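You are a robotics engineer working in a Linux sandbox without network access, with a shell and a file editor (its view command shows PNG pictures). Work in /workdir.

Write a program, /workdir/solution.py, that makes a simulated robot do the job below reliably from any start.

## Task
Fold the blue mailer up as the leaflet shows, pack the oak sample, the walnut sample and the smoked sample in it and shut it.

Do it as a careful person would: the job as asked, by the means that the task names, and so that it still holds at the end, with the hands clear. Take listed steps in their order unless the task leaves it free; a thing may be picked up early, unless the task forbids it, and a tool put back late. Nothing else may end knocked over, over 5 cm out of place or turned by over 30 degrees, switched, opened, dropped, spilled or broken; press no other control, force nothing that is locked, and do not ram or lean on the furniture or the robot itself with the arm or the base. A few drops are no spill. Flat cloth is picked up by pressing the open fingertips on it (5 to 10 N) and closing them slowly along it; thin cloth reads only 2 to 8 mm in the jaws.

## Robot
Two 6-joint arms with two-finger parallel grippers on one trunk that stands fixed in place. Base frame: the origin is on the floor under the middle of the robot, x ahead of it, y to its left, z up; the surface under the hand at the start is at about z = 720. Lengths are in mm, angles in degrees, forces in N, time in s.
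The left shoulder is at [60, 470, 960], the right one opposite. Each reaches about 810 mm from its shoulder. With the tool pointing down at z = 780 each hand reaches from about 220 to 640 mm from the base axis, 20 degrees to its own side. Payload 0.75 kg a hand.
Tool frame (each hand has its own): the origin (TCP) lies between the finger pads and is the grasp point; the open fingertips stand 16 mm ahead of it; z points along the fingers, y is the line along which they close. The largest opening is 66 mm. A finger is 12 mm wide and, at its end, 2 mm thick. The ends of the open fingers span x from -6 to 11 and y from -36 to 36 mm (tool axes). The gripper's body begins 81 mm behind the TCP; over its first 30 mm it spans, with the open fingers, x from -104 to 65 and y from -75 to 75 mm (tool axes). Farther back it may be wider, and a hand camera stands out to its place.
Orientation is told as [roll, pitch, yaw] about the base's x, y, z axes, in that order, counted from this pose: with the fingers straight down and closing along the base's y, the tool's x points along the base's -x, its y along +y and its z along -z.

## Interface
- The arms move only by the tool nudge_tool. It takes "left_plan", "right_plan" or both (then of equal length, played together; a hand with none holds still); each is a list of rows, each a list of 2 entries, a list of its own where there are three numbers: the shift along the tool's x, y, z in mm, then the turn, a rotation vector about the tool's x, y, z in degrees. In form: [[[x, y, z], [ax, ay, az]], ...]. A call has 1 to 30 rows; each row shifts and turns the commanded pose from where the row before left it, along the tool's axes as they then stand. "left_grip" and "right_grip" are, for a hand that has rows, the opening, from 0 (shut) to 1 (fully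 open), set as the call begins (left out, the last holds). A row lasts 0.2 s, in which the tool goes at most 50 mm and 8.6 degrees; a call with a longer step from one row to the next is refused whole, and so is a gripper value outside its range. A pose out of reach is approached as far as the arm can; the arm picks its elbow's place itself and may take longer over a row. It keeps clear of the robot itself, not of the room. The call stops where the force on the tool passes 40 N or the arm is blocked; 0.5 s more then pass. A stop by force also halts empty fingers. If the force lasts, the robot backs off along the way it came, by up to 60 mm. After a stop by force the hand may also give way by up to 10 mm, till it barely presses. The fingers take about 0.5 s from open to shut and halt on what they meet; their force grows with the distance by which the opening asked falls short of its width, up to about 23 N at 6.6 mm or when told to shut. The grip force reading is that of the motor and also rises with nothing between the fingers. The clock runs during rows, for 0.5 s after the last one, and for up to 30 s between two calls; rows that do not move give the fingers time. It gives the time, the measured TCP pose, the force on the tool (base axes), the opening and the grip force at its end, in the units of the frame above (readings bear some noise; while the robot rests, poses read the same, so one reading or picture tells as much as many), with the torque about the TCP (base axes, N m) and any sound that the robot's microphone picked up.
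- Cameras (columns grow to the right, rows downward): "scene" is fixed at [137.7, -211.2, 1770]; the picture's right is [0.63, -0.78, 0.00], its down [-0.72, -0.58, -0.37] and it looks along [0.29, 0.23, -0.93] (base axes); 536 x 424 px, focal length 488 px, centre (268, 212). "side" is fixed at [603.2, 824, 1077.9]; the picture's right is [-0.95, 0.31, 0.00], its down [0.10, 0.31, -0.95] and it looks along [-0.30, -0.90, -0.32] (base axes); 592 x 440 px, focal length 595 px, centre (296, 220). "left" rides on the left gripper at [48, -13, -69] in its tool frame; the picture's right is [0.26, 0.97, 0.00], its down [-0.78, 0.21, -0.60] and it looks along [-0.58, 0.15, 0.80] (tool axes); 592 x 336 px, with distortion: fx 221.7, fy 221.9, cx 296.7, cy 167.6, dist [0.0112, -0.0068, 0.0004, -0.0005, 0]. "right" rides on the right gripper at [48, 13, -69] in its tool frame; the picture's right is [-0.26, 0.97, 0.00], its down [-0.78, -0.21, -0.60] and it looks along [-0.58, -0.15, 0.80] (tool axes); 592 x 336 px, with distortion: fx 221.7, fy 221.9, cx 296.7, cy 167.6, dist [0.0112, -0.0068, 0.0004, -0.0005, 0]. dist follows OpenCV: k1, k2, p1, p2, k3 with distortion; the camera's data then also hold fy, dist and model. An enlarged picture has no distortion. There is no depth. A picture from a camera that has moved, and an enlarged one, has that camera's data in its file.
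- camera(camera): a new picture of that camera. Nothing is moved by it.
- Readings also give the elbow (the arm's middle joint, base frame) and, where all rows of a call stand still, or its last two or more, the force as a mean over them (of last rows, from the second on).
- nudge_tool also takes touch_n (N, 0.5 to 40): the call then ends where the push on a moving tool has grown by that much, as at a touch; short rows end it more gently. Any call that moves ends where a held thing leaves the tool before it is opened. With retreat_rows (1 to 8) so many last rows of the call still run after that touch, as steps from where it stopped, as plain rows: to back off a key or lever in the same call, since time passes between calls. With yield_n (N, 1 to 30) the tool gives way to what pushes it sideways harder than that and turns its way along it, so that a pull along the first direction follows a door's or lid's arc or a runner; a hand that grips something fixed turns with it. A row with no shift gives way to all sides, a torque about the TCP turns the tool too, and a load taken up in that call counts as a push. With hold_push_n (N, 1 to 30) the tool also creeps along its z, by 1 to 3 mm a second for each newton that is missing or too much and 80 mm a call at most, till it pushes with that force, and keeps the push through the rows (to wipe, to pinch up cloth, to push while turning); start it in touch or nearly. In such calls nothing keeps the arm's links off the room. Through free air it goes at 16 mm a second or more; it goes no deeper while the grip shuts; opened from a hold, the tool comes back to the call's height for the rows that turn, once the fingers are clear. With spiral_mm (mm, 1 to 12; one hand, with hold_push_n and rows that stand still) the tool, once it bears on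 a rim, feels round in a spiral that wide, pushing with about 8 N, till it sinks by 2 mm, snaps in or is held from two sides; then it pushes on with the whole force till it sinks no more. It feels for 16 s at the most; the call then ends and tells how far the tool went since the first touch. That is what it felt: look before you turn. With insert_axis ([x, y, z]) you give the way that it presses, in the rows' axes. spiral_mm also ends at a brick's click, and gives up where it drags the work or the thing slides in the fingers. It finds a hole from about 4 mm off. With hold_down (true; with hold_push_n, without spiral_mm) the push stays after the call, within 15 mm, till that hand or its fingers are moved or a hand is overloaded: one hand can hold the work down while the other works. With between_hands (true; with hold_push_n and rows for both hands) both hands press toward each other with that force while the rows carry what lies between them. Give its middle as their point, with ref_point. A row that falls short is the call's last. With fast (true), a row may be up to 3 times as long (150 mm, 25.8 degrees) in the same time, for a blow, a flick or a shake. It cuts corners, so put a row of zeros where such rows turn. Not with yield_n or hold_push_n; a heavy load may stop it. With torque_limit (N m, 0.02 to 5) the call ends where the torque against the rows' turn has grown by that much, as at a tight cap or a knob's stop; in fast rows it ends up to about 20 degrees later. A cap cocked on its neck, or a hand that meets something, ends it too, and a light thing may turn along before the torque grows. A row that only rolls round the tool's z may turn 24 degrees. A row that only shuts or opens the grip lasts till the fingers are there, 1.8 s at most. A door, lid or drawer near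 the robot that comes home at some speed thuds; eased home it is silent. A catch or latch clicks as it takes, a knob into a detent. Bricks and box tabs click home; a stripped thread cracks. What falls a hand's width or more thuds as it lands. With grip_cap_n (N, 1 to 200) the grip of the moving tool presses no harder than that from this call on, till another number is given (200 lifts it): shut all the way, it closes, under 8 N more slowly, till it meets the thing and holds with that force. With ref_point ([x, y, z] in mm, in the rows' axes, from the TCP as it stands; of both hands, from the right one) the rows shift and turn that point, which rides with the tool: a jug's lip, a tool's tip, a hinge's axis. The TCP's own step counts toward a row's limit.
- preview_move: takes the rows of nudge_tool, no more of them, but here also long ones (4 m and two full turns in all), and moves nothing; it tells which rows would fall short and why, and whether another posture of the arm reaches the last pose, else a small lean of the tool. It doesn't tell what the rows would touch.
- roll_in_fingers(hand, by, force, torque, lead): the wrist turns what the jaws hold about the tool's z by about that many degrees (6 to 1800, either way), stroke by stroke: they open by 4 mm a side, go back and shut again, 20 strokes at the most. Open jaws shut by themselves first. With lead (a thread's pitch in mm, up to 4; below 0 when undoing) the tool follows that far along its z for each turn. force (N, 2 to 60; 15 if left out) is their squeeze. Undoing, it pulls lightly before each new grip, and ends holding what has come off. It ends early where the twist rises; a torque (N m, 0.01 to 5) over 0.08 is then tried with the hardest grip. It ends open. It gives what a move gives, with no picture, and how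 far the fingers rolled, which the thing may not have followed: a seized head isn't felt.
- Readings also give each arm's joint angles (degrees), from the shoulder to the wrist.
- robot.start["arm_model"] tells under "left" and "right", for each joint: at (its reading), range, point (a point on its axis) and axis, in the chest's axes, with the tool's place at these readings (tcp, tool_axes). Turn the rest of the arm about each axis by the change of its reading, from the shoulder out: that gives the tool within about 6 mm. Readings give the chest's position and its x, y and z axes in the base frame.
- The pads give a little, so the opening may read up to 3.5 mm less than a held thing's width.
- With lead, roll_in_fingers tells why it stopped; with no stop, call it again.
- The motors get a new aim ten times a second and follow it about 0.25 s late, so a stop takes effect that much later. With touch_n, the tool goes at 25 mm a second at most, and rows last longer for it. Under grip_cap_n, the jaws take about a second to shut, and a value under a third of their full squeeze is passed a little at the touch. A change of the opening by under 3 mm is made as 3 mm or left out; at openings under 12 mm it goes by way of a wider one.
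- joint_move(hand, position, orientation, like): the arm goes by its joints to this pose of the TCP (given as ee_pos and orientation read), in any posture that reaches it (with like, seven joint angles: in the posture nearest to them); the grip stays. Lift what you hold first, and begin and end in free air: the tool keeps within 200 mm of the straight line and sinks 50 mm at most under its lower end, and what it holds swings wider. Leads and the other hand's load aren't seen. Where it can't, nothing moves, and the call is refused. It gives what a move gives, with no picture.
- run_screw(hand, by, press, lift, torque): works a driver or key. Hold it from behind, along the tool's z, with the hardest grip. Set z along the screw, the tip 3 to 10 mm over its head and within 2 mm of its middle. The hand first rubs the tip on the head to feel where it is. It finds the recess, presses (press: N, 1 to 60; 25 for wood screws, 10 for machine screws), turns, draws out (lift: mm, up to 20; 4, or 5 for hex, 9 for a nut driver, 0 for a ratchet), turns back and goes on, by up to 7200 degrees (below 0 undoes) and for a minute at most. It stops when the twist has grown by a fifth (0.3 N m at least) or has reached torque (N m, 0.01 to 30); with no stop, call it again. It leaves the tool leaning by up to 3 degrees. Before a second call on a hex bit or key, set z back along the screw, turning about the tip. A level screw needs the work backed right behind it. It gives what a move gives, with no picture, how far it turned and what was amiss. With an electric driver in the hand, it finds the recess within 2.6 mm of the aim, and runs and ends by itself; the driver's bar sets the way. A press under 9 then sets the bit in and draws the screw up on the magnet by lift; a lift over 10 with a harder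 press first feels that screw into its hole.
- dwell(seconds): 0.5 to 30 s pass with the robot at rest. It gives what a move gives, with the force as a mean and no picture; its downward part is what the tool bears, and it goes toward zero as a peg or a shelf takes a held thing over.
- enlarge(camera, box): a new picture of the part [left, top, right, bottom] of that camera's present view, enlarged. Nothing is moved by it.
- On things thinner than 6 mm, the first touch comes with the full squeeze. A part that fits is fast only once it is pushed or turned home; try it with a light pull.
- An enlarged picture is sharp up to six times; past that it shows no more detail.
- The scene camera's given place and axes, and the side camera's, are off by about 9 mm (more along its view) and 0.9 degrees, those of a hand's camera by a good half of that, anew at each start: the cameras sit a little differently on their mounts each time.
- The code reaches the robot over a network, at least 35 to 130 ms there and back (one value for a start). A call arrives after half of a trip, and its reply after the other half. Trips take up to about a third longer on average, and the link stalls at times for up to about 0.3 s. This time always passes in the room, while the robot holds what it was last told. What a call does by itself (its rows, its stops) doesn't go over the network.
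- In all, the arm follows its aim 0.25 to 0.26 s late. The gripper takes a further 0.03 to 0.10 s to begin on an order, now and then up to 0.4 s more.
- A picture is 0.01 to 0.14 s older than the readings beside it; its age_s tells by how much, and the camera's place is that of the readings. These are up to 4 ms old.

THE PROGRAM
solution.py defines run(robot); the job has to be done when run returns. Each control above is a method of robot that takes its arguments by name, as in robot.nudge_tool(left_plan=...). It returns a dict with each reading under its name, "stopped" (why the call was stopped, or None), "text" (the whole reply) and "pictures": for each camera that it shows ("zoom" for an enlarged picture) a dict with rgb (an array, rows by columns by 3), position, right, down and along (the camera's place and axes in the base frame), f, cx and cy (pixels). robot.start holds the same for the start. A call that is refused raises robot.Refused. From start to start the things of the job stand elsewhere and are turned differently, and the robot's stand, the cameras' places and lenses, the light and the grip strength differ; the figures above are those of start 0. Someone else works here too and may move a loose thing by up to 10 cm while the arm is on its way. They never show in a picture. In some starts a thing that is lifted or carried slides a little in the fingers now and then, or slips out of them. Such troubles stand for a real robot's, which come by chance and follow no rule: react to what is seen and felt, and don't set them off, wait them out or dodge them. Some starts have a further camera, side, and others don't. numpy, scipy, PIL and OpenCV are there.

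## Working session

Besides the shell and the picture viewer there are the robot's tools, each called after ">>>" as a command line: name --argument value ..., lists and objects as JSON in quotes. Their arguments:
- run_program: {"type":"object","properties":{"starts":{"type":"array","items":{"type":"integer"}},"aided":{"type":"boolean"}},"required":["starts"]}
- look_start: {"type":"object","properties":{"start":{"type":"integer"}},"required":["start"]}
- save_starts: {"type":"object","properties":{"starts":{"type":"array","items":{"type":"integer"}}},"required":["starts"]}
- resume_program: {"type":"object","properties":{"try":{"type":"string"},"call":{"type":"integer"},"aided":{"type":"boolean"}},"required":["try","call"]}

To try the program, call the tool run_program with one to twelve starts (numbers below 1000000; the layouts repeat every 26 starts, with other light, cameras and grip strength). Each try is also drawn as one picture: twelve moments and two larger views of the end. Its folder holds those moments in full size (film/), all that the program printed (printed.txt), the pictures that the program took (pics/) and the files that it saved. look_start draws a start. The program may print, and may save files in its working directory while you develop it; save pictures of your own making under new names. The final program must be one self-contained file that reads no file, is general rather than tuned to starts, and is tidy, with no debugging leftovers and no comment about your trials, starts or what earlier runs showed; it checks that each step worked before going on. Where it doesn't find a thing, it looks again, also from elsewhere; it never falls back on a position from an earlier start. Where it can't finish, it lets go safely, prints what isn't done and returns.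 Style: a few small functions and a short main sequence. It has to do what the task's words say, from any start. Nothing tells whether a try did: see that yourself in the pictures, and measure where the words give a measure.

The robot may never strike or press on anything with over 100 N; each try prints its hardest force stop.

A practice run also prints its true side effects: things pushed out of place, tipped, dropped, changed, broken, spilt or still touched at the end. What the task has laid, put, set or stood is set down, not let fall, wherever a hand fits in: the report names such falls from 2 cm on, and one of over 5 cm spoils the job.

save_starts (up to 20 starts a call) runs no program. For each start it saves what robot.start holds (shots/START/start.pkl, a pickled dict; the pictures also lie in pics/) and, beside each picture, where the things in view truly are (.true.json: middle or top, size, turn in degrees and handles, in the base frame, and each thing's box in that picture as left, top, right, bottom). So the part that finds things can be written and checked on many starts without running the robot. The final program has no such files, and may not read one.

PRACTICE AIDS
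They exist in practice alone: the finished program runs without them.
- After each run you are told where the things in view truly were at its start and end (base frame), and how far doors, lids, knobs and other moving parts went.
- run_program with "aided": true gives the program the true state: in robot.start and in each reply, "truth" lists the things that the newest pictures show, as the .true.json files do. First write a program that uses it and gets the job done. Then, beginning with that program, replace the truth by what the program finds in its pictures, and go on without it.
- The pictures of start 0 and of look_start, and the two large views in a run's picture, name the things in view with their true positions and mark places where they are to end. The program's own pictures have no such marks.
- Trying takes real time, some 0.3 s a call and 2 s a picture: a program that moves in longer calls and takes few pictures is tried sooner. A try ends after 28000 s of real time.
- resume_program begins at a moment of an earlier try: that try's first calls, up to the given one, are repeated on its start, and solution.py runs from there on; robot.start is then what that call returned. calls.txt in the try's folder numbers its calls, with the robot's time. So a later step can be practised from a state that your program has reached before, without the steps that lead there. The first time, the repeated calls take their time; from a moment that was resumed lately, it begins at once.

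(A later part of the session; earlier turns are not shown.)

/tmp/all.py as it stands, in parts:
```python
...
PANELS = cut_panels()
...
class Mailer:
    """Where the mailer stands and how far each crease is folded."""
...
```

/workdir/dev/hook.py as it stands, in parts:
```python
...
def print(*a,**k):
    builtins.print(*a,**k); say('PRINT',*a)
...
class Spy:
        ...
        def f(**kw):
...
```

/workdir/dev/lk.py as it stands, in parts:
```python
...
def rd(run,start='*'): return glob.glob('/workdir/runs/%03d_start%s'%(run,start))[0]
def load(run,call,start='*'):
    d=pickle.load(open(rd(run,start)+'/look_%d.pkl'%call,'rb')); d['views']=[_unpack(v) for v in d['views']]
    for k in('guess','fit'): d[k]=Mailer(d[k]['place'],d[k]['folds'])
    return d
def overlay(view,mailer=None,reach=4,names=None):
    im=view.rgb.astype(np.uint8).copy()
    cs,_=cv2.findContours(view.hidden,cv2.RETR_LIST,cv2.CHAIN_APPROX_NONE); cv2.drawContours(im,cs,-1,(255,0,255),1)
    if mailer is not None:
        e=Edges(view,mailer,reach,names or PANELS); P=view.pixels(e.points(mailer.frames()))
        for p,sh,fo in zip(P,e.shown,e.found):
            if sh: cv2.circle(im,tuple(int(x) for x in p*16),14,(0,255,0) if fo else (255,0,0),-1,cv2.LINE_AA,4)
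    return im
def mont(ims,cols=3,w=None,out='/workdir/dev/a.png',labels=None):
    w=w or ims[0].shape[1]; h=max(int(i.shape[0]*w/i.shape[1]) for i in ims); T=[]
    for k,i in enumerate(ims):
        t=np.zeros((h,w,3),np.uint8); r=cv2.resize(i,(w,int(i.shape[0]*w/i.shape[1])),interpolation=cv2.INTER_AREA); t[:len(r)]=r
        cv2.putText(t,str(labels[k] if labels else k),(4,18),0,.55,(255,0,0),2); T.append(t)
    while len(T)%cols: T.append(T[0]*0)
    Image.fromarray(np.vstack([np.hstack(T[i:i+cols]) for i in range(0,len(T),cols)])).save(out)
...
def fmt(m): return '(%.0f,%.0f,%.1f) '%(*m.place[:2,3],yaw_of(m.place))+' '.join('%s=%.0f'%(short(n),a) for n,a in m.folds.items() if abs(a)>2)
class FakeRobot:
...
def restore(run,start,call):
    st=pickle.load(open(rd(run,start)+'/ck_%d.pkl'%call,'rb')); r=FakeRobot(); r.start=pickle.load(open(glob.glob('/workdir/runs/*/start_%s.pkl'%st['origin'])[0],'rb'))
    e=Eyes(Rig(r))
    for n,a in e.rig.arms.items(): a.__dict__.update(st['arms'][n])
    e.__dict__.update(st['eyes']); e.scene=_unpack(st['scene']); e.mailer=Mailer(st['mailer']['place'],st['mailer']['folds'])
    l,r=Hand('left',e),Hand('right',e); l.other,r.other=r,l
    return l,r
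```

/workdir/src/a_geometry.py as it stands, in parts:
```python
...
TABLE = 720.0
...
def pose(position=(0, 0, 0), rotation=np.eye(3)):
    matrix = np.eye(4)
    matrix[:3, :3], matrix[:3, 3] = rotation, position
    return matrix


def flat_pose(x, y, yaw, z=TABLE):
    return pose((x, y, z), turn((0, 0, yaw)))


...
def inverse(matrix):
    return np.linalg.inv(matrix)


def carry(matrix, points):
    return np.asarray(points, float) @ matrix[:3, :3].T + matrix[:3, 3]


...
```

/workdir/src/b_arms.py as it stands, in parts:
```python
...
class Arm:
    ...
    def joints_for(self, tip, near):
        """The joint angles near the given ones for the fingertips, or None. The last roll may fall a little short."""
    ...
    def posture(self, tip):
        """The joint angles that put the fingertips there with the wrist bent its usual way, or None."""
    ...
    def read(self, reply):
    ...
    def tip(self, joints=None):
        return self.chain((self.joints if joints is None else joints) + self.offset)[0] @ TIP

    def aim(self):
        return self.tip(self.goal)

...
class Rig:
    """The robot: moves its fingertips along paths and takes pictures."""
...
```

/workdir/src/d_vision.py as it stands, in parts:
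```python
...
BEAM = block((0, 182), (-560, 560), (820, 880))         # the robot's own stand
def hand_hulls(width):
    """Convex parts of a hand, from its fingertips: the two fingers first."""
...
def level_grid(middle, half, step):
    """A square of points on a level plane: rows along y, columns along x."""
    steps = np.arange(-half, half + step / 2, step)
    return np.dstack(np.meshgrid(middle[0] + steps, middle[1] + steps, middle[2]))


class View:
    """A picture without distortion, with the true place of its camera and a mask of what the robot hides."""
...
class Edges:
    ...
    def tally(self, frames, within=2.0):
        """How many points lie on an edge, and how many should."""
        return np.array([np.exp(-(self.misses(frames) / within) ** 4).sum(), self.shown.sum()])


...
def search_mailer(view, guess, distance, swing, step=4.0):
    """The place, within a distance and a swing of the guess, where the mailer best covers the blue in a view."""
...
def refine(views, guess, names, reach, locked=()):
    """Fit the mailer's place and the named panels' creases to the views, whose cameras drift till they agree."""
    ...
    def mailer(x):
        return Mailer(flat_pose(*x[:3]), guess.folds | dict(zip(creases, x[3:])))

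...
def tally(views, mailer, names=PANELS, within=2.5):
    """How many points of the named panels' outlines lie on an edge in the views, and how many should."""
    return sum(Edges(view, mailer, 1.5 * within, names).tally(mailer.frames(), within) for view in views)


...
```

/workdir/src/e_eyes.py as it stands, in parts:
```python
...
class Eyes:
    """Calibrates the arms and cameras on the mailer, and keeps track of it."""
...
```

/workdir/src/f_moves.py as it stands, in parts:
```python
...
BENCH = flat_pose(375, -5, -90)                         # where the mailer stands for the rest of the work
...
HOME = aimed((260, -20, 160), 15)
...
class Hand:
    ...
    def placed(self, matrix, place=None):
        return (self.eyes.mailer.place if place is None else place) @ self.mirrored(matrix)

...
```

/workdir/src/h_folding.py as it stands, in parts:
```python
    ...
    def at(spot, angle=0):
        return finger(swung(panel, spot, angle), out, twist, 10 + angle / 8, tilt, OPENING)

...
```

```bash
cd /workdir; for s in 39 43; do echo "=== $s"; sed -n '/step 10/,$p' runs/057_start$s/log.txt | cut -c1-230; done; cat runs/057_start46/log.txt
```

```text
=== 39
== #626 t1314 real 833 step 10 bending the tuck flap and the wings
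#629 t1319 look ok E(383,16,-92.6) front=90 back=90 lfe=90 lbe=90 lo=90 lt=88 li=92 rfe=90 rbe=90 ro=90 rt=88 ri=92 | 515/625 0.7s
           T(385,7,-94.0 tilt 0) lbe=90 lfe=90 liw=98 low=90 lwt=81 rfe=90 riw=99 row=90 rwt=80
#629 t1319 right bend_tuck 0
      hold err [-0.7 -0.3 -0.3] F [-4.7 -2.2  5.8]
#639 snap hold T(409,7,-93.0 tilt 0) bw=91 fw=90 lwt=81 lid=12 rbe=90 rfe=90 riw=99 rlw=-17 row=90 rwt=80 tf=128
#647 t1366 look ok E(405,15,-93.2) front=90 back=90 lid=4 tuck=67 lfe=90 lbe=90 lw=3 lo=90 lt=88 li=92 rfe=90 rbe=90 rw=-3 ro=90 rt=88 ri=92 | 539/691 1.2s tuck 98/124 lid 120/137
           T(407,6,-94.0 tilt 0) lbe=90 lfe=90 liw=98 low=90 lwt=81 rfe=90 riw=99 rlw=-6 row=90 rwt=80
#656 t1381 look ok E(378,-5,-88.9) front=90 back=89 lid=4 tuck=67 lfe=90 lbe=90 lo=90 lt=88 li=92 rfe=90 rbe=90 rw=-4 ro=90 rt=88 ri=92 | 386/475 0.7s
           T(381,-11,-90.0 tilt 0) bw=91 fw=90 lbe=90 lfe=90 liw=98 low=90 lwt=81 rfe=90 tf=69
#656 t1381 right swing_wing 0
      hold err [ 2.2  7.4 -0.2] F [-3.5 -5.1  3. ]
#663 snap hold T(379,-10,-90.0 tilt 0) fw=90 lfe=90 liw=98 low=90 lwt=81 lid=-4 rbe=89 riw=99 rlw=152 rwt=81 tf=69
#669 t1422 look ok E(376,-4,-89.0) front=90 back=88 tuck=68 lfe=90 lbe=90 lo=90 lt=88 li=92 rfe=90 rbe=90 rw=91 ro=90 rt=88 ri=92 | 420/500 1.6s rw 40/47 lid 178/211
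           T(379,-10,-90.0 tilt 0) bw=89 fw=90 lbe=89 lfe=90 liw=98 low=90 lwt=81 rfe=90 tf=69
#675 t1434 look ok E(377,-2,-89.4) front=90 back=89 tuck=67 lfe=90 lbe=90 lw=3 lo=90 lt=88 li=92 rfe=90 rbe=90 rw=89 ro=90 rt=88 ri=92 | 512/637 0.8s
           T(379,-11,-90.0 tilt 0) lbe=89 lfe=90 liw=98 low=90 lwt=81 rfe=90 riw=99 rlw=89 row=90 rwt=81
#687 t1450 look ok E(380,-3,-88.3) front=90 back=88 tuck=67 lfe=90 lbe=90 lw=3 lo=90 lt=88 li=92 rfe=90 rbe=90 rw=89 ro=90 rt=88 ri=92 | 388/463 0.8s
           T(383,-10,-90.0 tilt 0) bw=90 fw=90 lfe=90 liw=98 rbe=89 rfe=90 riw=98 rlw=88 row=90 rwt=81
#687 t1450 left swing_wing 0
      hold err [2.2 5.9 3.5] F [-5.   5.7  4.4]
#694 snap hold T(383,-9,-90.0 tilt 0) fw=90 lbe=89 llw=152 lwt=82 lid=-4 rbe=89 rfe=90 riw=98 row=90 rwt=81 tf=69
#700 t1490 look ok E(380,-2,-88.2) front=90 back=88 lid=2 tuck=67 lfe=90 lbe=90 lw=90 lo=90 lt=88 li=92 rfe=90 rbe=90 rw=88 ro=90 rt=88 ri=92 | 412/479 0.7s lw 40/44 lid 178/206
           T(383,-9,-90.0 tilt 0) bw=89 fw=90 lfe=90 liw=98 rbe=89 rfe=90 riw=98 rlw=88 row=90 rwt=81
#706 t1502 look ok E(381,-4,-87.8) front=90 back=88 tuck=68 lfe=90 lbe=90 lw=88 lo=90 lt=88 li=92 rfe=90 rbe=90 rw=91 ro=90 rt=88 ri=92 | 516/640 0.8s
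           T(383,-9,-90.0 tilt 0) lbe=89 lfe=90 liw=98 llw=89 low=90 lwt=82 rfe=90 riw=98 rlw=88 row=90 rwt=81
== #706 t1502 real 976 step 11 shutting the lid
#715 t1519 look ok E(381,-0,-88.8) front=90 back=90 tuck=69 lfe=90 lbe=90 lw=88 lo=90 lt=88 li=92 rfe=90 rbe=90 rw=90 ro=90 rt=88 ri=92 | 458/575 0.8s
           T(383,-9,-90.0 tilt 0) bw=89 fw=90 lbe=89 lfe=89 liw=84 llw=89 low=90 lwt=95 rwt=81 tf=69
#715 t1519 right crease_lid 0
      hold err [ 7.2  1.5 -9.9] F [ 0.5 -1.7  2.8]
#721 snap hold T(382,-9,-90.0 tilt 0) fw=90 lbe=90 lfe=90 liw=84 llw=89 low=90 lwt=95 lid=81 rlw=89 rwt=81 tf=69
#726 t1549 look ok E(380,-2,-88.8) front=90 back=91 lid=52 tuck=69 lfe=90 lbe=90 lw=86 lo=90 lt=88 li=92 rfe=90 rbe=90 rw=92 ro=90 rt=88 ri=92 | 319/435 1.5s lid 89/105 tuck 34/79
           T(382,-9,-90.0 tilt 0) bw=91 fw=90 lbe=90 lfe=89 liw=84 llw=89 low=90 lwt=95 lid=48 rlw=89 tf=69
#726 t1549 right tuck_in 0
   #740 stopped in row 4 (right hand): the held thing left the tool; the commanded pose is now the measured one
      hold err [ 2.7  0.5 -0.7] F [-2.4 -3.  16.7]
#749 snap hold T(385,-7,-89.0 tilt 0) fw=89 lbe=90 lfe=89 liw=84 llw=89 low=90 lwt=95 lid=92 rfe=90 rwt=81 tf=88
#755 t1601 look ok E(382,-0,-88.1) front=90 back=91 lid=92 tuck=86 lfe=90 lbe=90 lw=86 lo=90 lt=88 li=92 rfe=90 rbe=90 rw=92 ro=90 rt=88 ri=92 | 441/530 1.2s lid 109/117 tuck 12/14
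           T(385,-7,-89.0 tilt 0) bw=91 fw=89 lbe=90 lfe=89 liw=84 llw=89 low=90 lwt=95 lid=91 rlw=89 tf=88
#761 t1616 look FAIL E(387,-6,-87.2) front=90 back=91 lid=91 tuck=86 lfe=90 lbe=90 lw=86 lo=90 lt=88 li=92 rfe=90 rbe=90 rw=92 ro=90 rt=88 ri=92 | 55/555 0.9s lid 9/124
           T(368,65,-135.0 tilt 0) bw=91 fw=89 lbe=90 lfe=89 liw=85 llw=89 low=90 lwt=95 lid=91 rwt=81 tf=88
#764 t1623 look ok E(363,75,-134.5) front=90 back=89 lid=91 tuck=86 lfe=90 lbe=90 lw=86 lo=90 lt=88 li=92 rfe=90 rbe=90 rw=92 ro=90 rt=88 ri=92 | 511/569 1.4s lid 74/80
           T(368,65,-135.0 tilt 0) fw=89 lbe=90 lfe=89 liw=85 llw=89 low=90 lwt=95 lid=91 rbe=90 rwt=81 tf=88
PRINT The mailer is folded, packed and shut.
== end #764 t1623 real 1074
=== 43
== #637 t1319 real 851 step 10 bending the tuck flap and the wings
#640 t1324 look ok E(379,4,-89.4) front=90 back=89 lfe=90 lbe=90 lw=4 lo=90 lt=88 li=92 rfe=90 rbe=90 rw=2 ro=90 rt=88 ri=92 | 428/528 0.7s
           T(382,4,-89.0 tilt 0) lbe=89 lfe=90 liw=98 low=90 lwt=81 rfe=89 row=90 rwt=81
#640 t1324 right bend_tuck 0
      hold err [-1.8 -3.9 -2. ] F [-1.3 -0.3  1.4]
#651 snap hold T(406,6,-88.0 tilt 0) bw=91 fw=90 lwt=81 lid=13 rbe=90 rfe=90 riw=98 rlw=-13 row=90 rwt=81 tf=124
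#659 t1372 look ok E(394,4,-90.1) front=90 back=90 lid=3 tuck=63 lfe=90 lbe=90 lw=4 lo=90 lt=88 li=92 rfe=90 rbe=90 ro=90 rt=88 ri=92 | 493/629 1.2s tuck 107/129 lid 100/122
           T(396,4,-89.0 tilt 0) lbe=90 lfe=90 liw=98 low=90 lwt=81 rfe=90 row=90 rwt=81
#667 t1387 look ok E(377,-5,-89.6) front=90 back=89 lid=4 tuck=63 lfe=90 lbe=90 lo=90 lt=88 li=92 rfe=90 rbe=90 ro=90 rt=88 ri=92 | 363/446 0.7s
           T(381,-3,-89.0 tilt 0) bw=91 fw=90 lbe=90 lfe=90 liw=98 low=90 lwt=81 rfe=90 tf=66
#667 t1387 right swing_wing 0
      hold err [1.8 3.3 0.7] F [-5.7 -4.8  3.6]
#674 snap hold T(380,-2,-90.0 tilt 0) fw=89 lfe=89 liw=98 low=90 lwt=81 lid=-3 rbe=89 riw=98 rlw=146 rwt=81 tf=66
#680 t1427 look ok E(375,-4,-89.7) front=90 back=88 tuck=64 lfe=90 lbe=90 lo=90 lt=88 li=92 rfe=90 rbe=90 rw=82 ro=90 rt=88 ri=92 | 377/445 1.5s rw 39/49 lid 161/199
           T(379,-2,-90.0 tilt 0) bw=89 fw=89 lbe=89 lfe=89 liw=98 low=90 lwt=81 rfe=89 riw=98
#680 t1427 right swing_wing 1
      hold err [ 2.6  3.1 -0.3] F [-5.3 -5.5  4.1]
#687 snap hold T(379,-1,-89.0 tilt 0) fw=89 lbe=89 lfe=89 liw=98 low=90 lwt=81 lid=-3 rbe=89 rlw=154 rwt=81 tf=66
#693 t1468 look ok E(375,-3,-89.8) front=90 back=88 tuck=65 lfe=90 lbe=90 lo=90 lt=88 li=92 rfe=90 rbe=90 rw=83 ro=90 rt=88 ri=92 | 385/453 0.6s rw 38/49 lid 160/199
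           T(379,-1,-89.0 tilt 0) bw=89 fw=89 lbe=89 lfe=89 liw=98 low=90 lwt=81 rfe=89 riw=98
#693 t1468 right swing_wing 2
      hold err [ 1.5  3.5 -1.2] F [-4.9 -4.9  3.2]
#700 snap hold T(379,-1,-89.0 tilt 0) fw=89 lbe=89 lfe=89 liw=98 low=90 lwt=81 lid=-3 rbe=89 rlw=160 rwt=81 tf=66
#706 t1508 look ok E(375,-3,-89.8) front=90 back=88 tuck=65 lfe=90 lbe=90 lw=2 lo=90 lt=88 li=92 rfe=90 rbe=90 rw=83 ro=90 rt=88 ri=92 | 373/450 1.3s rw 37/49 lid 160/200
           T(379,-1,-89.0 tilt 0) bw=89 fw=89 lbe=89 lfe=89 liw=98 low=90 lwt=81 rfe=89 riw=98
#706 t1508 right swing_wing 3
      hold err [ 0.9  3.2 -0.5] F [-6.6 -4.1  2.8]
#713 snap hold T(378,-1,-89.0 tilt 0) fw=89 lbe=89 lfe=89 liw=98 low=90 lwt=81 lid=-3 rbe=89 rlw=163 rwt=81 tf=66
#719 t1549 look ok E(375,-3,-89.9) front=90 back=89 tuck=65 lfe=90 lbe=90 lw=2 lo=90 lt=88 li=92 rfe=90 rbe=90 rw=84 ro=90 rt=88 ri=92 | 384/459 1.2s rw 38/49 lid 160/202
           T(378,-1,-90.0 tilt 0) bw=89 fw=89 lbe=89 lfe=89 liw=98 low=90 lwt=81 rfe=89 riw=98
#725 t1562 look ok E(374,-2,-90.3) front=90 back=89 tuck=65 lfe=90 lbe=90 lw=2 lo=90 lt=88 li=92 rfe=90 rbe=90 rw=86 ro=90 rt=88 ri=92 | 460/583 0.7s
           T(377,-2,-90.0 tilt 0) lfe=90 liw=98 low=90 lwt=81 rfe=89 riw=98 rlw=97 row=90 rwt=81
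#732 t1574 look ok E(375,-3,-89.6) front=90 back=88 tuck=64 lfe=90 lbe=90 lw=2 lo=90 lt=88 li=92 rfe=90 rbe=90 rw=85 ro=90 rt=88 ri=92 | 374/427 0.4s
           T(377,-1,-90.0 tilt 0) bw=89 fw=90 lfe=89 liw=98 rbe=89 rfe=89 riw=98 rlw=97 row=90 rwt=81
#732 t1574 left swing_wing 0
      hold err [2.3 8.  1.3] F [-2.8  4.1  2.5]
#739 snap hold T(378,-1,-90.0 tilt 0) fw=90 lbe=89 llw=155 lwt=81 lid=-4 rbe=89 rfe=90 riw=98 row=90 rwt=81 tf=66
#745 t1614 look ok E(375,-2,-89.8) front=90 back=88 lid=2 tuck=64 lfe=90 lbe=90 lw=87 lo=90 lt=88 li=92 rfe=90 rbe=90 rw=86 ro=90 rt=88 ri=92 | 378/444 0.7s lw 40/49 lid 159/184
           T(378,-1,-90.0 tilt 0) bw=89 fw=90 lfe=90 liw=98 rbe=89 rfe=90 riw=98 rlw=97 row=90 rwt=81
#751 t1626 look ok E(376,-4,-89.8) front=90 back=89 tuck=64 lfe=90 lbe=90 lw=89 lo=90 lt=88 li=92 rfe=90 rbe=90 rw=82 ro=90 rt=88 ri=92 | 454/575 0.7s
           T(378,0,-90.0 tilt 0) lbe=89 lfe=90 liw=98 llw=91 low=90 lwt=81 rfe=90 riw=98 rlw=97 row=90 rwt=81
== #751 t1626 real 1116 step 11 shutting the lid
#760 t1643 look ok E(376,-3,-90.4) front=90 back=90 tuck=65 lfe=90 lbe=90 lw=88 lo=90 lt=88 li=92 rfe=90 rbe=90 rw=83 ro=90 rt=88 ri=92 | 382/492 0.7s
           T(378,-1,-90.0 tilt 0) bw=89 fw=90 lbe=90 lfe=90 liw=84 llw=91 low=90 lwt=95 rlw=97 tf=66
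#760 t1643 right crease_lid 0
      hold err [ 3.3 -0.8 -5.3] F [ 0.2 -2.7  4.2]
#766 snap hold T(378,-1,-90.0 tilt 0) fw=90 lbe=90 lfe=90 liw=84 llw=91 low=90 lwt=95 lid=78 rlw=97 rwt=81 tf=66
#771 t1673 look ok E(374,-2,-90.5) front=90 back=90 lid=47 tuck=67 lfe=90 lbe=90 lw=88 lo=90 lt=88 li=92 rfe=90 rbe=90 rw=85 ro=90 rt=88 ri=92 | 305/393 1.3s lid 98/110 tuck 80/85
           T(378,-1,-90.0 tilt 0) bw=91 fw=90 lbe=90 lfe=90 liw=84 llw=91 low=90 lwt=95 lid=46 rlw=97 tf=66
#771 t1673 right tuck_in 0
   #784 stopped in row 4 (right hand): the held thing left the tool; the commanded pose is now the measured one
      hold err [ 2.9 -0.7  2.6] F [-6.1 -9.7 22.3]
#793 snap hold T(384,6,-85.0 tilt 0) fw=91 lbe=90 lfe=90 liw=84 llw=91 low=90 lwt=95 lid=87 rfe=90 rlw=97 tf=30
#799 t1724 look ok E(380,3,-85.1) front=90 back=90 lid=92 tuck=97 lfe=90 lbe=90 lw=88 lo=90 lt=88 li=92 rfe=90 rbe=90 rw=85 ro=90 rt=88 ri=92 | 302/467 1.2s lid 71/78 tuck 0/0
           T(384,6,-85.0 tilt 0) bw=91 fw=91 lbe=90 lfe=90 liw=84 llw=91 low=90 lwt=95 lid=54 rlw=97 tf=52
#805 t1740 look FAIL E(380,5,-85.0) front=90 back=90 lid=92 tuck=97 lfe=90 lbe=90 lw=88 lo=90 lt=88 li=92 rfe=90 rbe=90 rw=85 ro=90 rt=88 ri=92 | 299/504 0.9s lid 71/78
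           T(384,6,-85.0 tilt 0) lbe=90 lfe=90 liw=85 llw=91 low=90 lwt=94 rfe=90 rlw=97 row=90 rwt=81
#808 t1746 look ok E(381,5,-85.0) front=90 back=90 lid=92 tuck=97 lfe=90 lbe=90 lw=88 lo=90 lt=88 li=92 rfe=90 rbe=90 rw=85 ro=90 rt=88 ri=92 | 416/645 1.4s lid 111/123
           T(384,6,-85.0 tilt 0) lbe=90 lfe=90 liw=85 llw=91 low=90 lwt=94 rfe=90 rlw=97 row=90 rwt=81 tf=52
PRINT The mailer is folded, packed and shut.
== end #808 t1746 real 1201
== #0 t0 real 0 step 0 finding the blank
PRINT Stopped, because the blank is not in sight. Not done: finding the blank; making room; raising the back wall; raising the front wall; creasing them; folding the ears in; making the side walls; packing the oak sample; packing the walnut sample; packing the smoked sample; bending the tuck flap and the wings; shutting the lid
== end #17 t42 real 16
```

```bash
cd /workdir && cat dev/show.py; ls runs/057_start43/v*.jpg | tail -22; ls runs/057_start46/pics; python3 dev/show.py 057/43 2 850 680_look 751_look 771_look 793_hold 799_look 808_look
```

```text
# usage: show.py run cols width [indices or slices]
import sys; sys.path.insert(0,'/workdir/dev')
from an import *
d=glob.glob('/workdir/runs/%03d_start%s'%(int(sys.argv[1].split('/')[0]),(sys.argv[1].split('/')+['*'])[1]))[0]; fs=sorted(glob.glob(d+'/v*.jpg'))
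sel=[]
for a in sys.argv[4:]:
    if ':' in a: sel+=fs[slice(*[int(x) if x else None for x in a.split(':')])]
    elif a.lstrip('-').isdigit(): sel.append(fs[int(a)])
    else: sel+=[f for f in fs if a in f.split('/')[-1]]
sel=sel or fs
if not sel: sys.exit("no pictures")
mont([np.array(Image.open(f)) for f in sel],int(sys.argv[2]),int(sys.argv[3]),labels=[str(fs.index(f))+' '+f.split('/')[-1][5:-4] for f in sel])
runs/057_start43/v061_659_look.jpg
runs/057_start43/v062_667_look.jpg
runs/057_start43/v063_674_hold.jpg
runs/057_start43/v064_680_look.jpg
runs/057_start43/v065_687_hold.jpg
runs/057_start43/v066_693_look.jpg
runs/057_start43/v067_700_hold.jpg
runs/057_start43/v068_706_look.jpg
runs/057_start43/v069_713_hold.jpg
runs/057_start43/v070_719_look.jpg
runs/057_start43/v071_725_look.jpg
runs/057_start43/v072_732_look.jpg
runs/057_start43/v073_739_hold.jpg
runs/057_start43/v074_745_look.jpg
runs/057_start43/v075_751_look.jpg
runs/057_start43/v076_760_look.jpg
runs/057_start43/v077_766_hold.jpg
runs/057_start43/v078_771_look.jpg
runs/057_start43/v079_793_hold.jpg
runs/057_start43/v080_799_look.jpg
runs/057_start43/v081_805_look.jpg
runs/057_start43/v082_808_look.jpg
000_left.json
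000_left.png
000_right.json
000_right.png
000_scene.json
000_scene.png
000_side.json
000_side.png
004_scene.json
004_scene.png
006_scene.json
006_scene.png
009_scene.json
009_scene.png
```

View /workdir/dev/a.png

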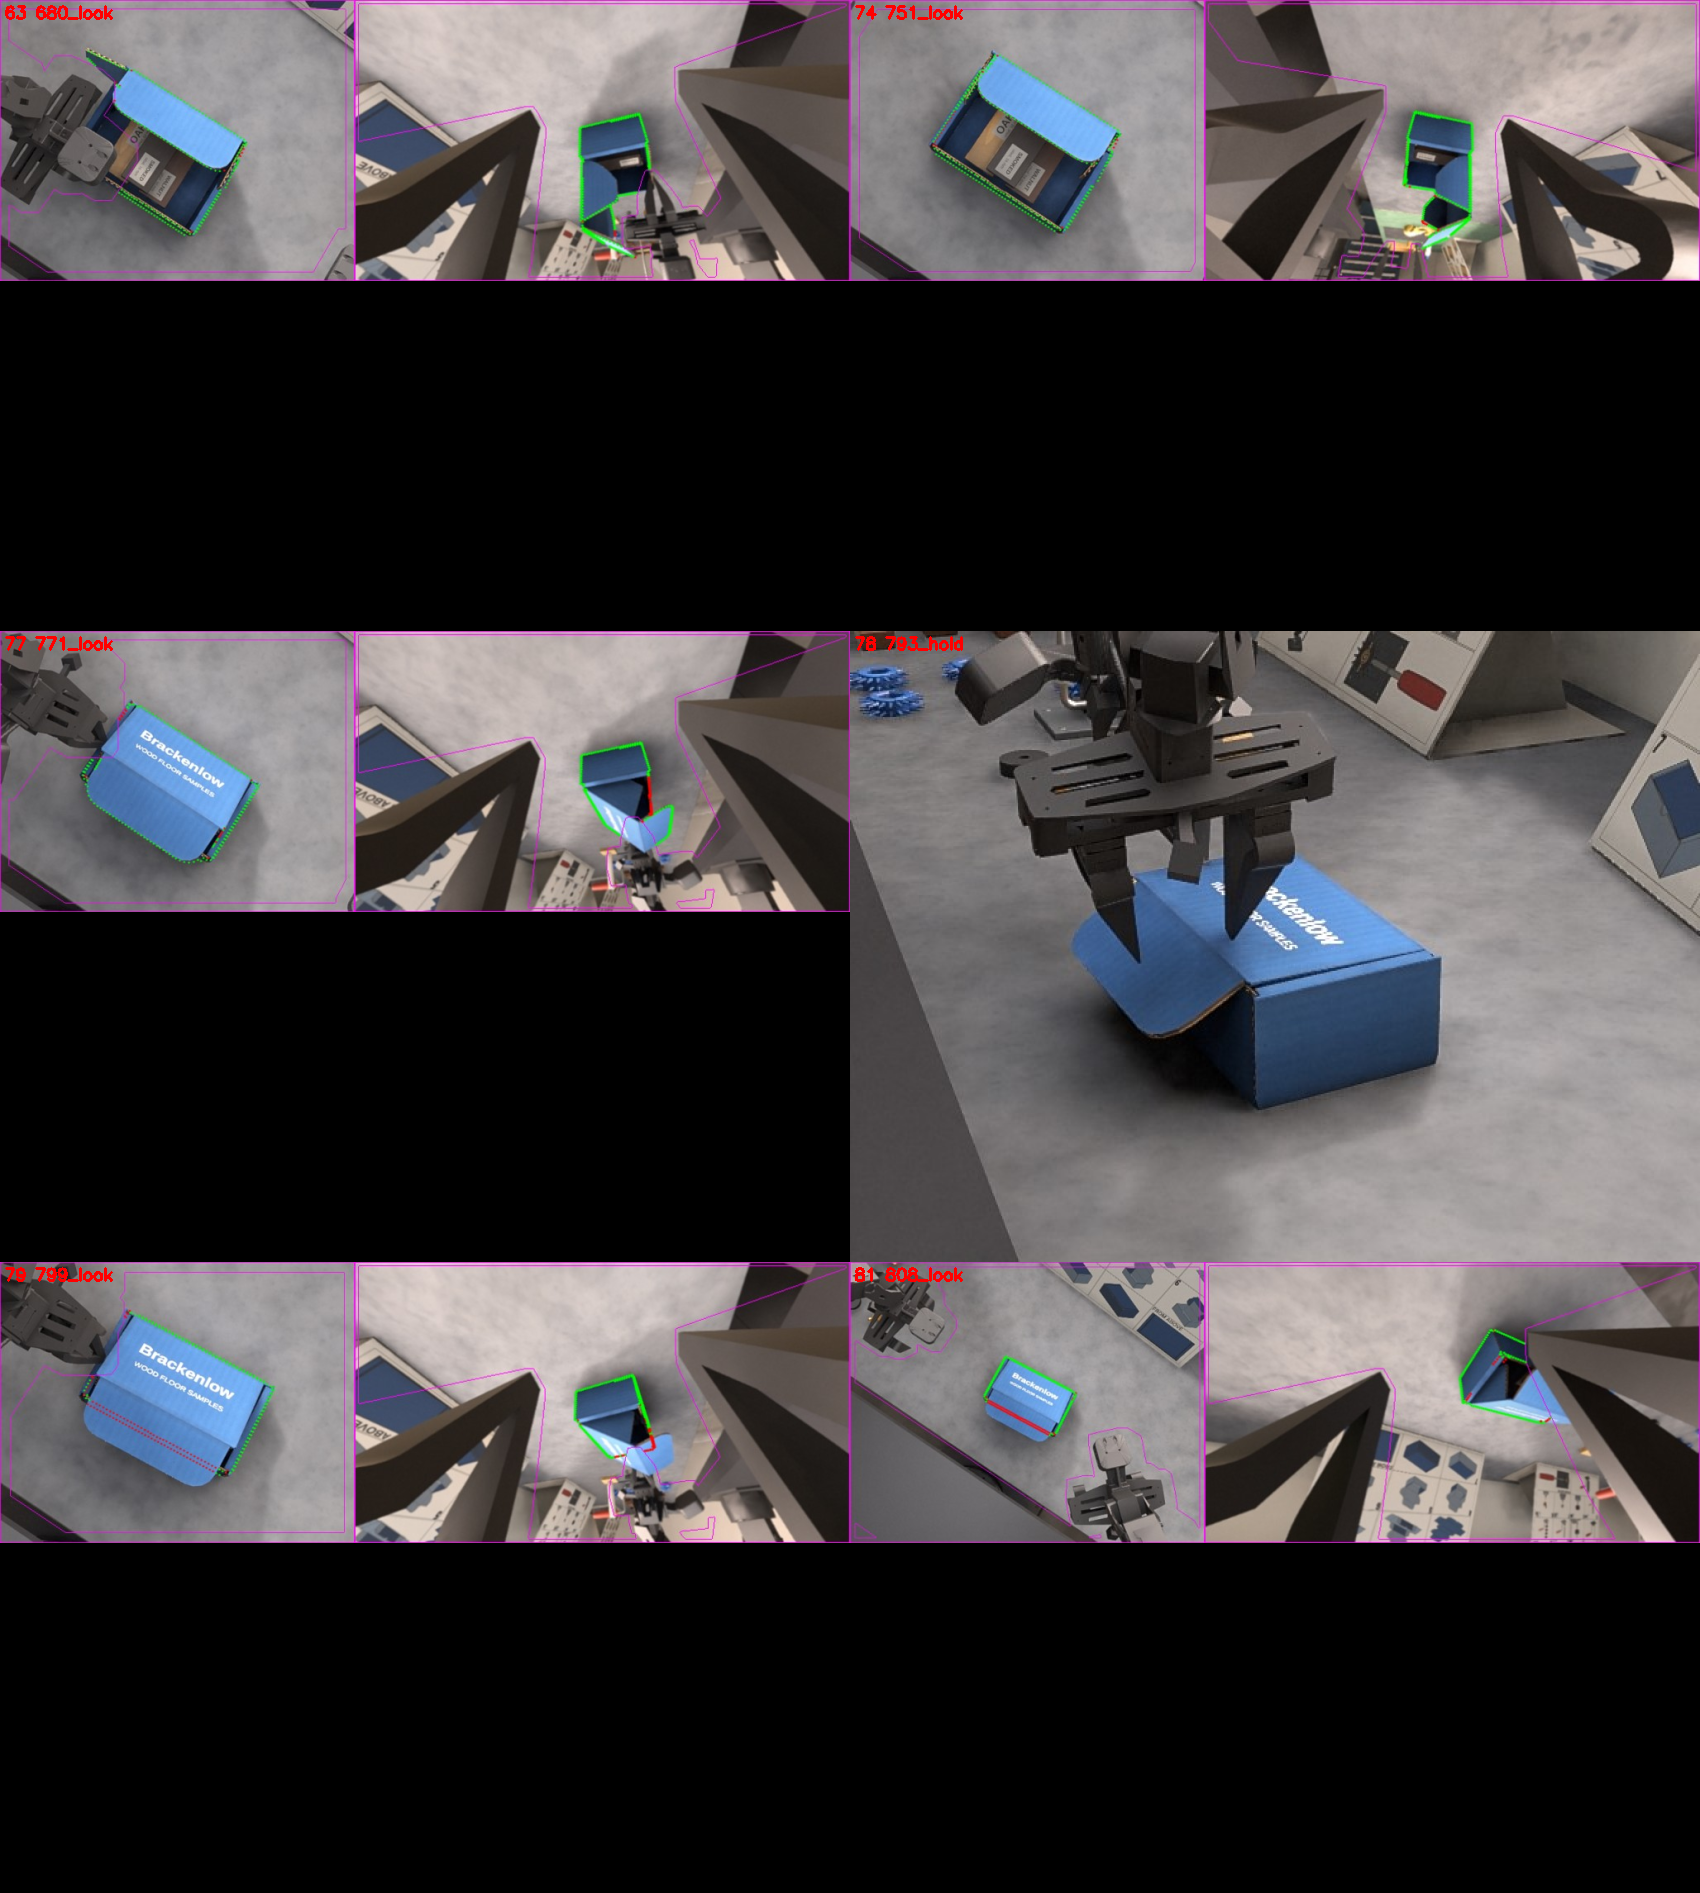

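```bash
cd /workdir && sed -n '/^#707 /,$p' runs/057_start39/all.txt | cut -c1-220 | awk 'NR<9 || NR>24'; python3 - <<'EOF'
exec(open('/workdir/dev/lk.py').read())
ims=[np.array(Image.open(f)) for f in [glob.glob('/workdir/runs/057_start39/v*721_hold*')[0],glob.glob('/workdir/runs/057_start39/v*749_hold*')[0],glob.glob('/workdir/runs/057_start44/v*_hold*')[-1] and sorted(glob.glob('/workdir/runs/057_start44/v*_hold*'))[-1],'/workdir/runs/057_start46/pics/004_scene.png']]
mont([i[...,:3] for i in ims],2,640)
EOF
```

```text
#707 t1509 shut_lid:1784 | L* at[-191,-26,134] err[-15.0,-13.8,20.5] push[0,0,0] F[0,0,4] w0.0 | R  at[263,-34,162] err[2.5,1.9,1.9] push[0,0,0] F[-1,1,-4] w65.7
#708 t1513 shut_lid:1784 | L* at[-175,-11,116] err[0.6,0.9,2.4] push[0,0,0] F[0,1,2] w0.0 | R  at[263,-34,163] err[2.4,2.2,2.6] push[0,0,0] F[-2,1,-3] w65.7
#709 t1515 shut_lid:1785 | L* at[-91,-13,75] err[1.0,-1.4,1.2] push[0,0,0] F[-5,-4,4] w0.0 | R  at[262,-33,163] err[2.3,2.4,2.8] push[0,0,0] F[0,2,-3] w65.7
#710 t1516 shut_lid:1786 | L* at[-89,-12,75] err[3.0,0.3,1.5] push[0,0,0] F[-4,-5,3] w0.0 | R  at[262,-33,163] err[2.3,2.4,2.8] push[0,0,0] F[-1,1,-2] w65.7
#711 t1516 shut_lid:1786 | L* at[-92,-13,73] err[-0.1,-0.7,-0.9] push[0,0,0] F[1,0,2] w0.0 | R  at[262,-33,163] err[2.3,2.5,2.9] push[0,0,0] F[-1,2,-2] w65.7
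#712 t1518 shut_lid:1787 | L* at[-86,-12,65] err[0.2,0.4,1.6] push[0,0,0] F[-5,-4,6] w0.0 | R  at[262,-33,163] err[2.3,2.7,3.1] push[0,0,0] F[-1,2,-2] w65.7
#713 t1519 shut_lid:1788 | L* at[-86,-11,63] err[0.3,0.7,-0.2] push[0,0,-18] F[0,1,20] w0.0 | R  at[262,-33,163] err[2.3,2.6,3.1] push[0,0,0] F[-1,1,-2] w65.7
#716 t1524 crease_lid:1735 | L  at[-82,-14,63] err[0.4,0.6,-0.5] push[0,0,-18] F[-1,1,22] w0.0 | R* at[201,79,167] err[0.8,-1.3,-2.6] push[0,0,0] F[3,-10,0] w0.0
#736 t1565 tuck_in:1768 | L  at[-84,-12,63] err[0.3,0.2,-0.5] push[0,0,-18] F[-1,0,22] w0.0 | R* at[17,-24,112] err[0.4,-3.0,-4.0] push[0,0,0] F[-9,5,0] w36.3
#737 t1566 tuck_in:1769 | L  at[-84,-12,63] err[0.3,0.2,-0.5] push[0,0,-18] F[-2,0,22] w0.0 | R* at[17,-24,112] err[0.4,-2.9,-3.9] push[0,0,0] F[-9,5,-1] w36.3
#738 t1567 tuck_in:1768 | L  at[-84,-12,63] err[0.3,0.2,-0.5] push[0,0,-18] F[-1,0,22] w0.0 | R* at[16,-21,112] err[-0.2,-3.3,-2.7] push[0,0,0] F[-7,3,-2] w29.5
#739 t1568 tuck_in:1769 | L  at[-84,-12,63] err[0.3,0.2,-0.5] push[0,0,-18] F[-1,0,23] w0.0 | R* at[16,-21,113] err[-0.2,-3.3,-2.5] push[0,0,0] F[-8,3,-2] w29.5
#740 t1570 tuck_in:1768 | L  at[-84,-12,64] err[0.1,0.1,0.1] push[0,0,-18] F[-2,-2,0] w0.0 | R* at[16,-20,112] err[-0.4,-6.5,-2.1] push[0,0,0] F[1,-1,0] w22.5
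#741 t1571 tuck_in:1768 | L* at[-84,-11,63] err[-0.6,1.2,-0.5] push[0,0,-18] F[-2,-3,21] w0.0 | R* at[14,-19,115] err[-2.7,-4.6,0.5] push[0,0,0] F[-6,2,-1] w22.0
#742 t1572 tuck_in:1769 | L  at[-84,-11,63] err[-0.6,1.3,-0.4] push[0,0,-18] F[-1,-3,21] w0.0 | R* at[13,-18,115] err[-2.8,-4.5,0.7] push[0,0,0] F[-6,2,-1] w21.8
#743 t1576 tuck_in:1770 | L  at[-84,-11,63] err[-0.6,1.5,-0.1] push[0,0,-18] F[0,-2,22] w0.0 | R* at[14,-31,89] err[-2.8,-2.7,1.3] push[0,0,0] F[0,0,4] w22.0
#744 t1580 tuck_in:1772 | L  at[-84,-11,63] err[-0.6,1.5,-0.1] push[0,0,-18] F[0,-1,22] w0.0 | R* at[16,-36,90] err[-0.5,2.3,3.4] push[0,0,0] F[0,-1,-3] w38.4
#745 t1581 tuck_in:1772 | L  at[-85,-11,63] err[-0.7,1.4,-0.2] push[0,0,-18] F[0,-1,22] w0.0 | R* at[17,-43,83] err[0.6,3.8,3.3] push[0,0,0] F[7,-3,4] w50.5
#746 t1585 tuck_in:1774 | L  at[-85,-11,62] err[-0.9,1.2,-1.0] push[0,0,-18] F[0,0,22] w0.0 | R* at[19,-52,61] err[2.7,0.3,-0.4] push[0,0,-3] F[9,-7,7] w50.3
#747 t1586 tuck_in:1775 | L  at[-84,-11,63] err[-0.4,1.3,-0.5] push[0,0,-18] F[1,0,22] w0.0 | R* at[19,-52,61] err[2.8,0.4,-0.6] push[0,0,-10] F[2,-2,16] w50.0
#748 t1591 tuck_in:1776 | L  at[-84,-11,63] err[-0.5,1.3,-0.5] push[0,0,-18] F[0,-1,22] w0.0 | R  at[19,-52,61] err[2.7,0.5,-0.7] push[0,0,-10] F[3,-2,17] w50.0
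#750 t1592 tuck_in:1777 | L  at[-84,-11,63] err[-0.6,1.3,-0.5] push[0,0,-18] F[0,0,22] w0.0 | R* at[18,-52,61] err[2.1,0.4,-0.6] push[0,0,0] F[5,-5,3] w50.1
#751 t1595 tuck_in:1778 | L  at[-85,-12,63] err[-0.8,0.9,-0.9] push[0,0,-18] F[0,-1,23] w0.0 | R* at[17,-49,81] err[0.5,3.3,-0.2] push[0,0,0] F[-3,2,-5] w50.3
#752 t1598 tuck_in:1779 | L  at[-84,-11,63] err[-0.6,1.1,-0.1] push[0,0,-18] F[1,0,23] w0.0 | R* at[198,-1,172] err[-2.0,-1.0,1.6] push[0,0,0] F[-5,7,-2] w50.3
#753 t1601 look:1010 | L  at[-84,-11,63] err[-0.6,1.1,-0.1] push[0,0,-18] F[-1,-1,23] w0.0 | R* at[259,-31,161] err[-3.2,-0.6,1.3] push[0,0,0] F[-5,6,-1] w65.9
#756 t1604 back_off:984 | L* at[-82,-12,64] err[0.4,1.4,0.3] push[0,0,0] F[-5,-4,4] w0.0 | R  at[262,-36,161] err[-2.4,-0.8,1.1] push[0,0,0] F[-3,7,-1] w65.9
#757 t1605 back_off:986 | L* at[-120,-15,110] err[1.1,-1.5,-0.1] push[0,0,0] F[7,7,-6] w0.0 | R  at[262,-36,161] err[-2.3,-1.0,1.0] push[0,0,0] F[-4,7,-1] w65.9
#758 t1612 home:989 | L* at[-186,-29,143] err[69.6,-10.7,-17.4] push[0,0,0] F[6,5,-4] w65.9 | R  at[262,-37,161] err[-1.9,-1.4,1.0] push[0,0,0] F[-3,5,-1] w65.9
#759 t1616 home:989 | L* at[-254,-22,160] err[1.9,-3.1,0.3] push[0,0,0] F[5,5,-3] w65.9 | R  at[262,-37,161] err[-1.6,-1.5,1.1] push[0,0,0] F[-2,4,-1] w65.9
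#762 t1623 look:1010 | L  at[-255,-22,161] err[1.0,-3.1,0.5] push[0,0,0] F[4,5,-3] w65.9 | R* at[192,-93,192] err[-0.1,0.1,1.6] push[0,0,0] F[0,2,-4] w65.9
```

View /workdir/dev/a.png

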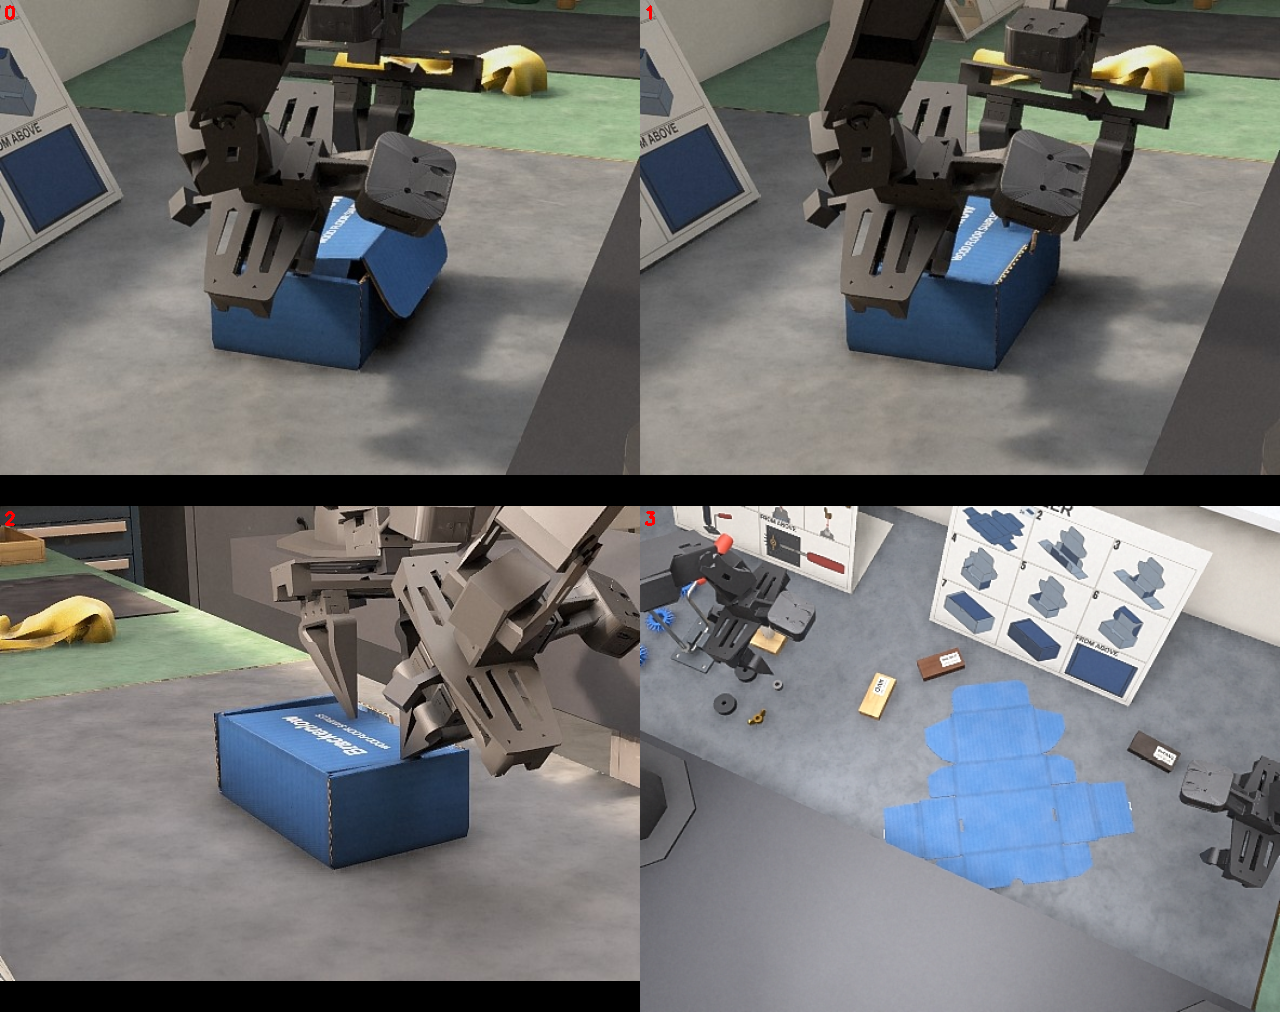

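```bash
cd /workdir && cat > dev/s2.py <<'EOF'
exec(open('/workdir/dev/lk.py').read())
import json
for run,st,ck in ((57,39,755),(57,37,None)):
    if ck is None: ck=sorted(int(f.split('_')[-1][:-4]) for f in glob.glob(rd(run,st)+'/ck_*'))[-2]
    l,r=restore(run,st,ck); a=l.arm; P=inverse(l.eyes.mailer.place)
    d=a.aim()@pose((0,0,-60)); q=a.joints_for(d,a.goal); h=a.posture(l.placed(HOME,BENCH)); print(a.goal,q,h)
    for s in np.linspace(0,1,9):
        t=P@a.tip(q+(h-q)*s); hs=[carry(t,x) for x in hand_hulls(66)]
        print(t[:3,3],[x[x[:,2].argmin()].round().tolist() for x in hs[:3]])
# start 46
r=FakeRobot(); r.start=pickle.load(open(glob.glob(rd(57,46)+'/start_*.pkl')[0],'rb')); e=Eyes(Rig(r))
pic=dict(r.start['pictures']['scene'],rgb=np.array(Image.open(rd(57,46)+'/pics/004_scene.png'))[...,:3])
v=View(pic,e.scene.camera,[BEAM],5)
rough=search_mailer(v,Mailer(flat_pose(350,0,-90)),360,180); m=refine([v],rough,list(PANELS),12)
print(fmt(rough),fmt(m),tally([v],Mailer(m.place),within=5),tally([v],m,within=5))
g=level_grid((400,0,TABLE),350,5); x,s=v.at(v.blue,g); print(np.percentile(x[s],[5,15,30,50,70,85,95,99]))
mont([overlay(v,rough,8),overlay(v,Mailer(m.place),8),cv2.cvtColor(np.clip(v.blue*1.5+60,0,255).astype(np.uint8),cv2.COLOR_GRAY2RGB)],3)
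EOF
python3 dev/s2.py
```

```text
[ 42.   31.3 111.3  72.3  25.6 157.3] [ 37.5  21.5 117.   63.8  29.7 163.2] [ 30.7   5.4 118.2  14.   46.9 -70.7]
[-120.9  -14.   109.5] [[-148.0, -20.0, 87.0], [-96.0, -20.0, 131.0], [-241.0, -42.0, 136.0]]
[-130.4  -17.6  118.4] [[-156.0, -3.0, 98.0], [-112.0, -41.0, 133.0], [-251.0, 4.0, 147.0]]
[-142.1  -21.4  126. ] [[-156.0, 9.0, 114.0], [-138.0, -54.0, 131.0], [-240.0, 42.0, 172.0]]
[-156.3  -24.7  132.5] [[-154.0, 9.0, 132.0], [-169.0, -57.0, 126.0], [-248.0, -87.0, 192.0]]
[-172.8  -26.9  137.9] [[-155.0, -0.0, 147.0], [-199.0, -46.0, 124.0], [-286.0, -52.0, 186.0]]
[-191.5  -27.5  142.9] [[-163.0, -17.0, 157.0], [-223.0, -27.0, 127.0], [-305.0, -7.0, 193.0]]
[-211.9  -26.2  147.9] [[-187.0, -46.0, 159.0], [-243.0, -17.0, 134.0], [-323.0, -14.0, 205.0]]
[-233.5  -23.1  153.5] [[-223.0, -54.0, 158.0], [-255.0, 4.0, 145.0], [-323.0, 30.0, 223.0]]
[-255.8  -18.6  160. ] [[-263.0, -53.0, 158.0], [-261.0, 15.0, 158.0], [-309.0, -92.0, 247.0]]
[ 39.6  31.  111.2  74.   30.1 156.3] [ 35.   21.2 116.7  65.7  34.3 162. ] [ 29.1   4.9 118.4  16.6  50.6 -71.7]
[-123.3  -13.7  109.5] [[-150.0, -20.0, 87.0], [-98.0, -19.0, 131.0], [-243.0, -42.0, 136.0]]
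[-132.7  -18.1  118.2] [[-158.0, -3.0, 98.0], [-114.0, -42.0, 133.0], [-253.0, 3.0, 147.0]]
[-144.2  -22.5  125.8] [[-159.0, 8.0, 114.0], [-140.0, -55.0, 130.0], [-243.0, 41.0, 172.0]]
[-158.1  -26.5  132.2] [[-156.0, 7.0, 132.0], [-170.0, -59.0, 126.0], [-249.0, -89.0, 192.0]]
[-174.4  -29.3  137.7] [[-156.0, -3.0, 147.0], [-201.0, -49.0, 124.0], [-287.0, -56.0, 186.0]]
[-192.7  -30.6  142.7] [[-164.0, -20.0, 156.0], [-224.0, -30.0, 127.0], [-306.0, -11.0, 193.0]]
[-212.6  -30.   147.8] [[-188.0, -49.0, 159.0], [-244.0, -21.0, 134.0], [-324.0, -19.0, 206.0]]
[-233.5  -27.6  153.4] [[-222.0, -59.0, 158.0], [-256.0, -1.0, 145.0], [-324.0, 24.0, 223.0]]
[-255.1  -23.8  160. ] [[-262.0, -59.0, 158.0], [-260.0, 9.0, 158.0], [-308.0, -98.0, 247.0]]
(314,-84,-60.0)  (320,-86,-58.8) front=3 back=-7 lo=-3 rw=-3 ro=-6 rt=-2 [170.3 320. ] [293.7 320. ]
[-4.5  7.   8.8  9.9 25.3 87.6 93.4 97. ]
```

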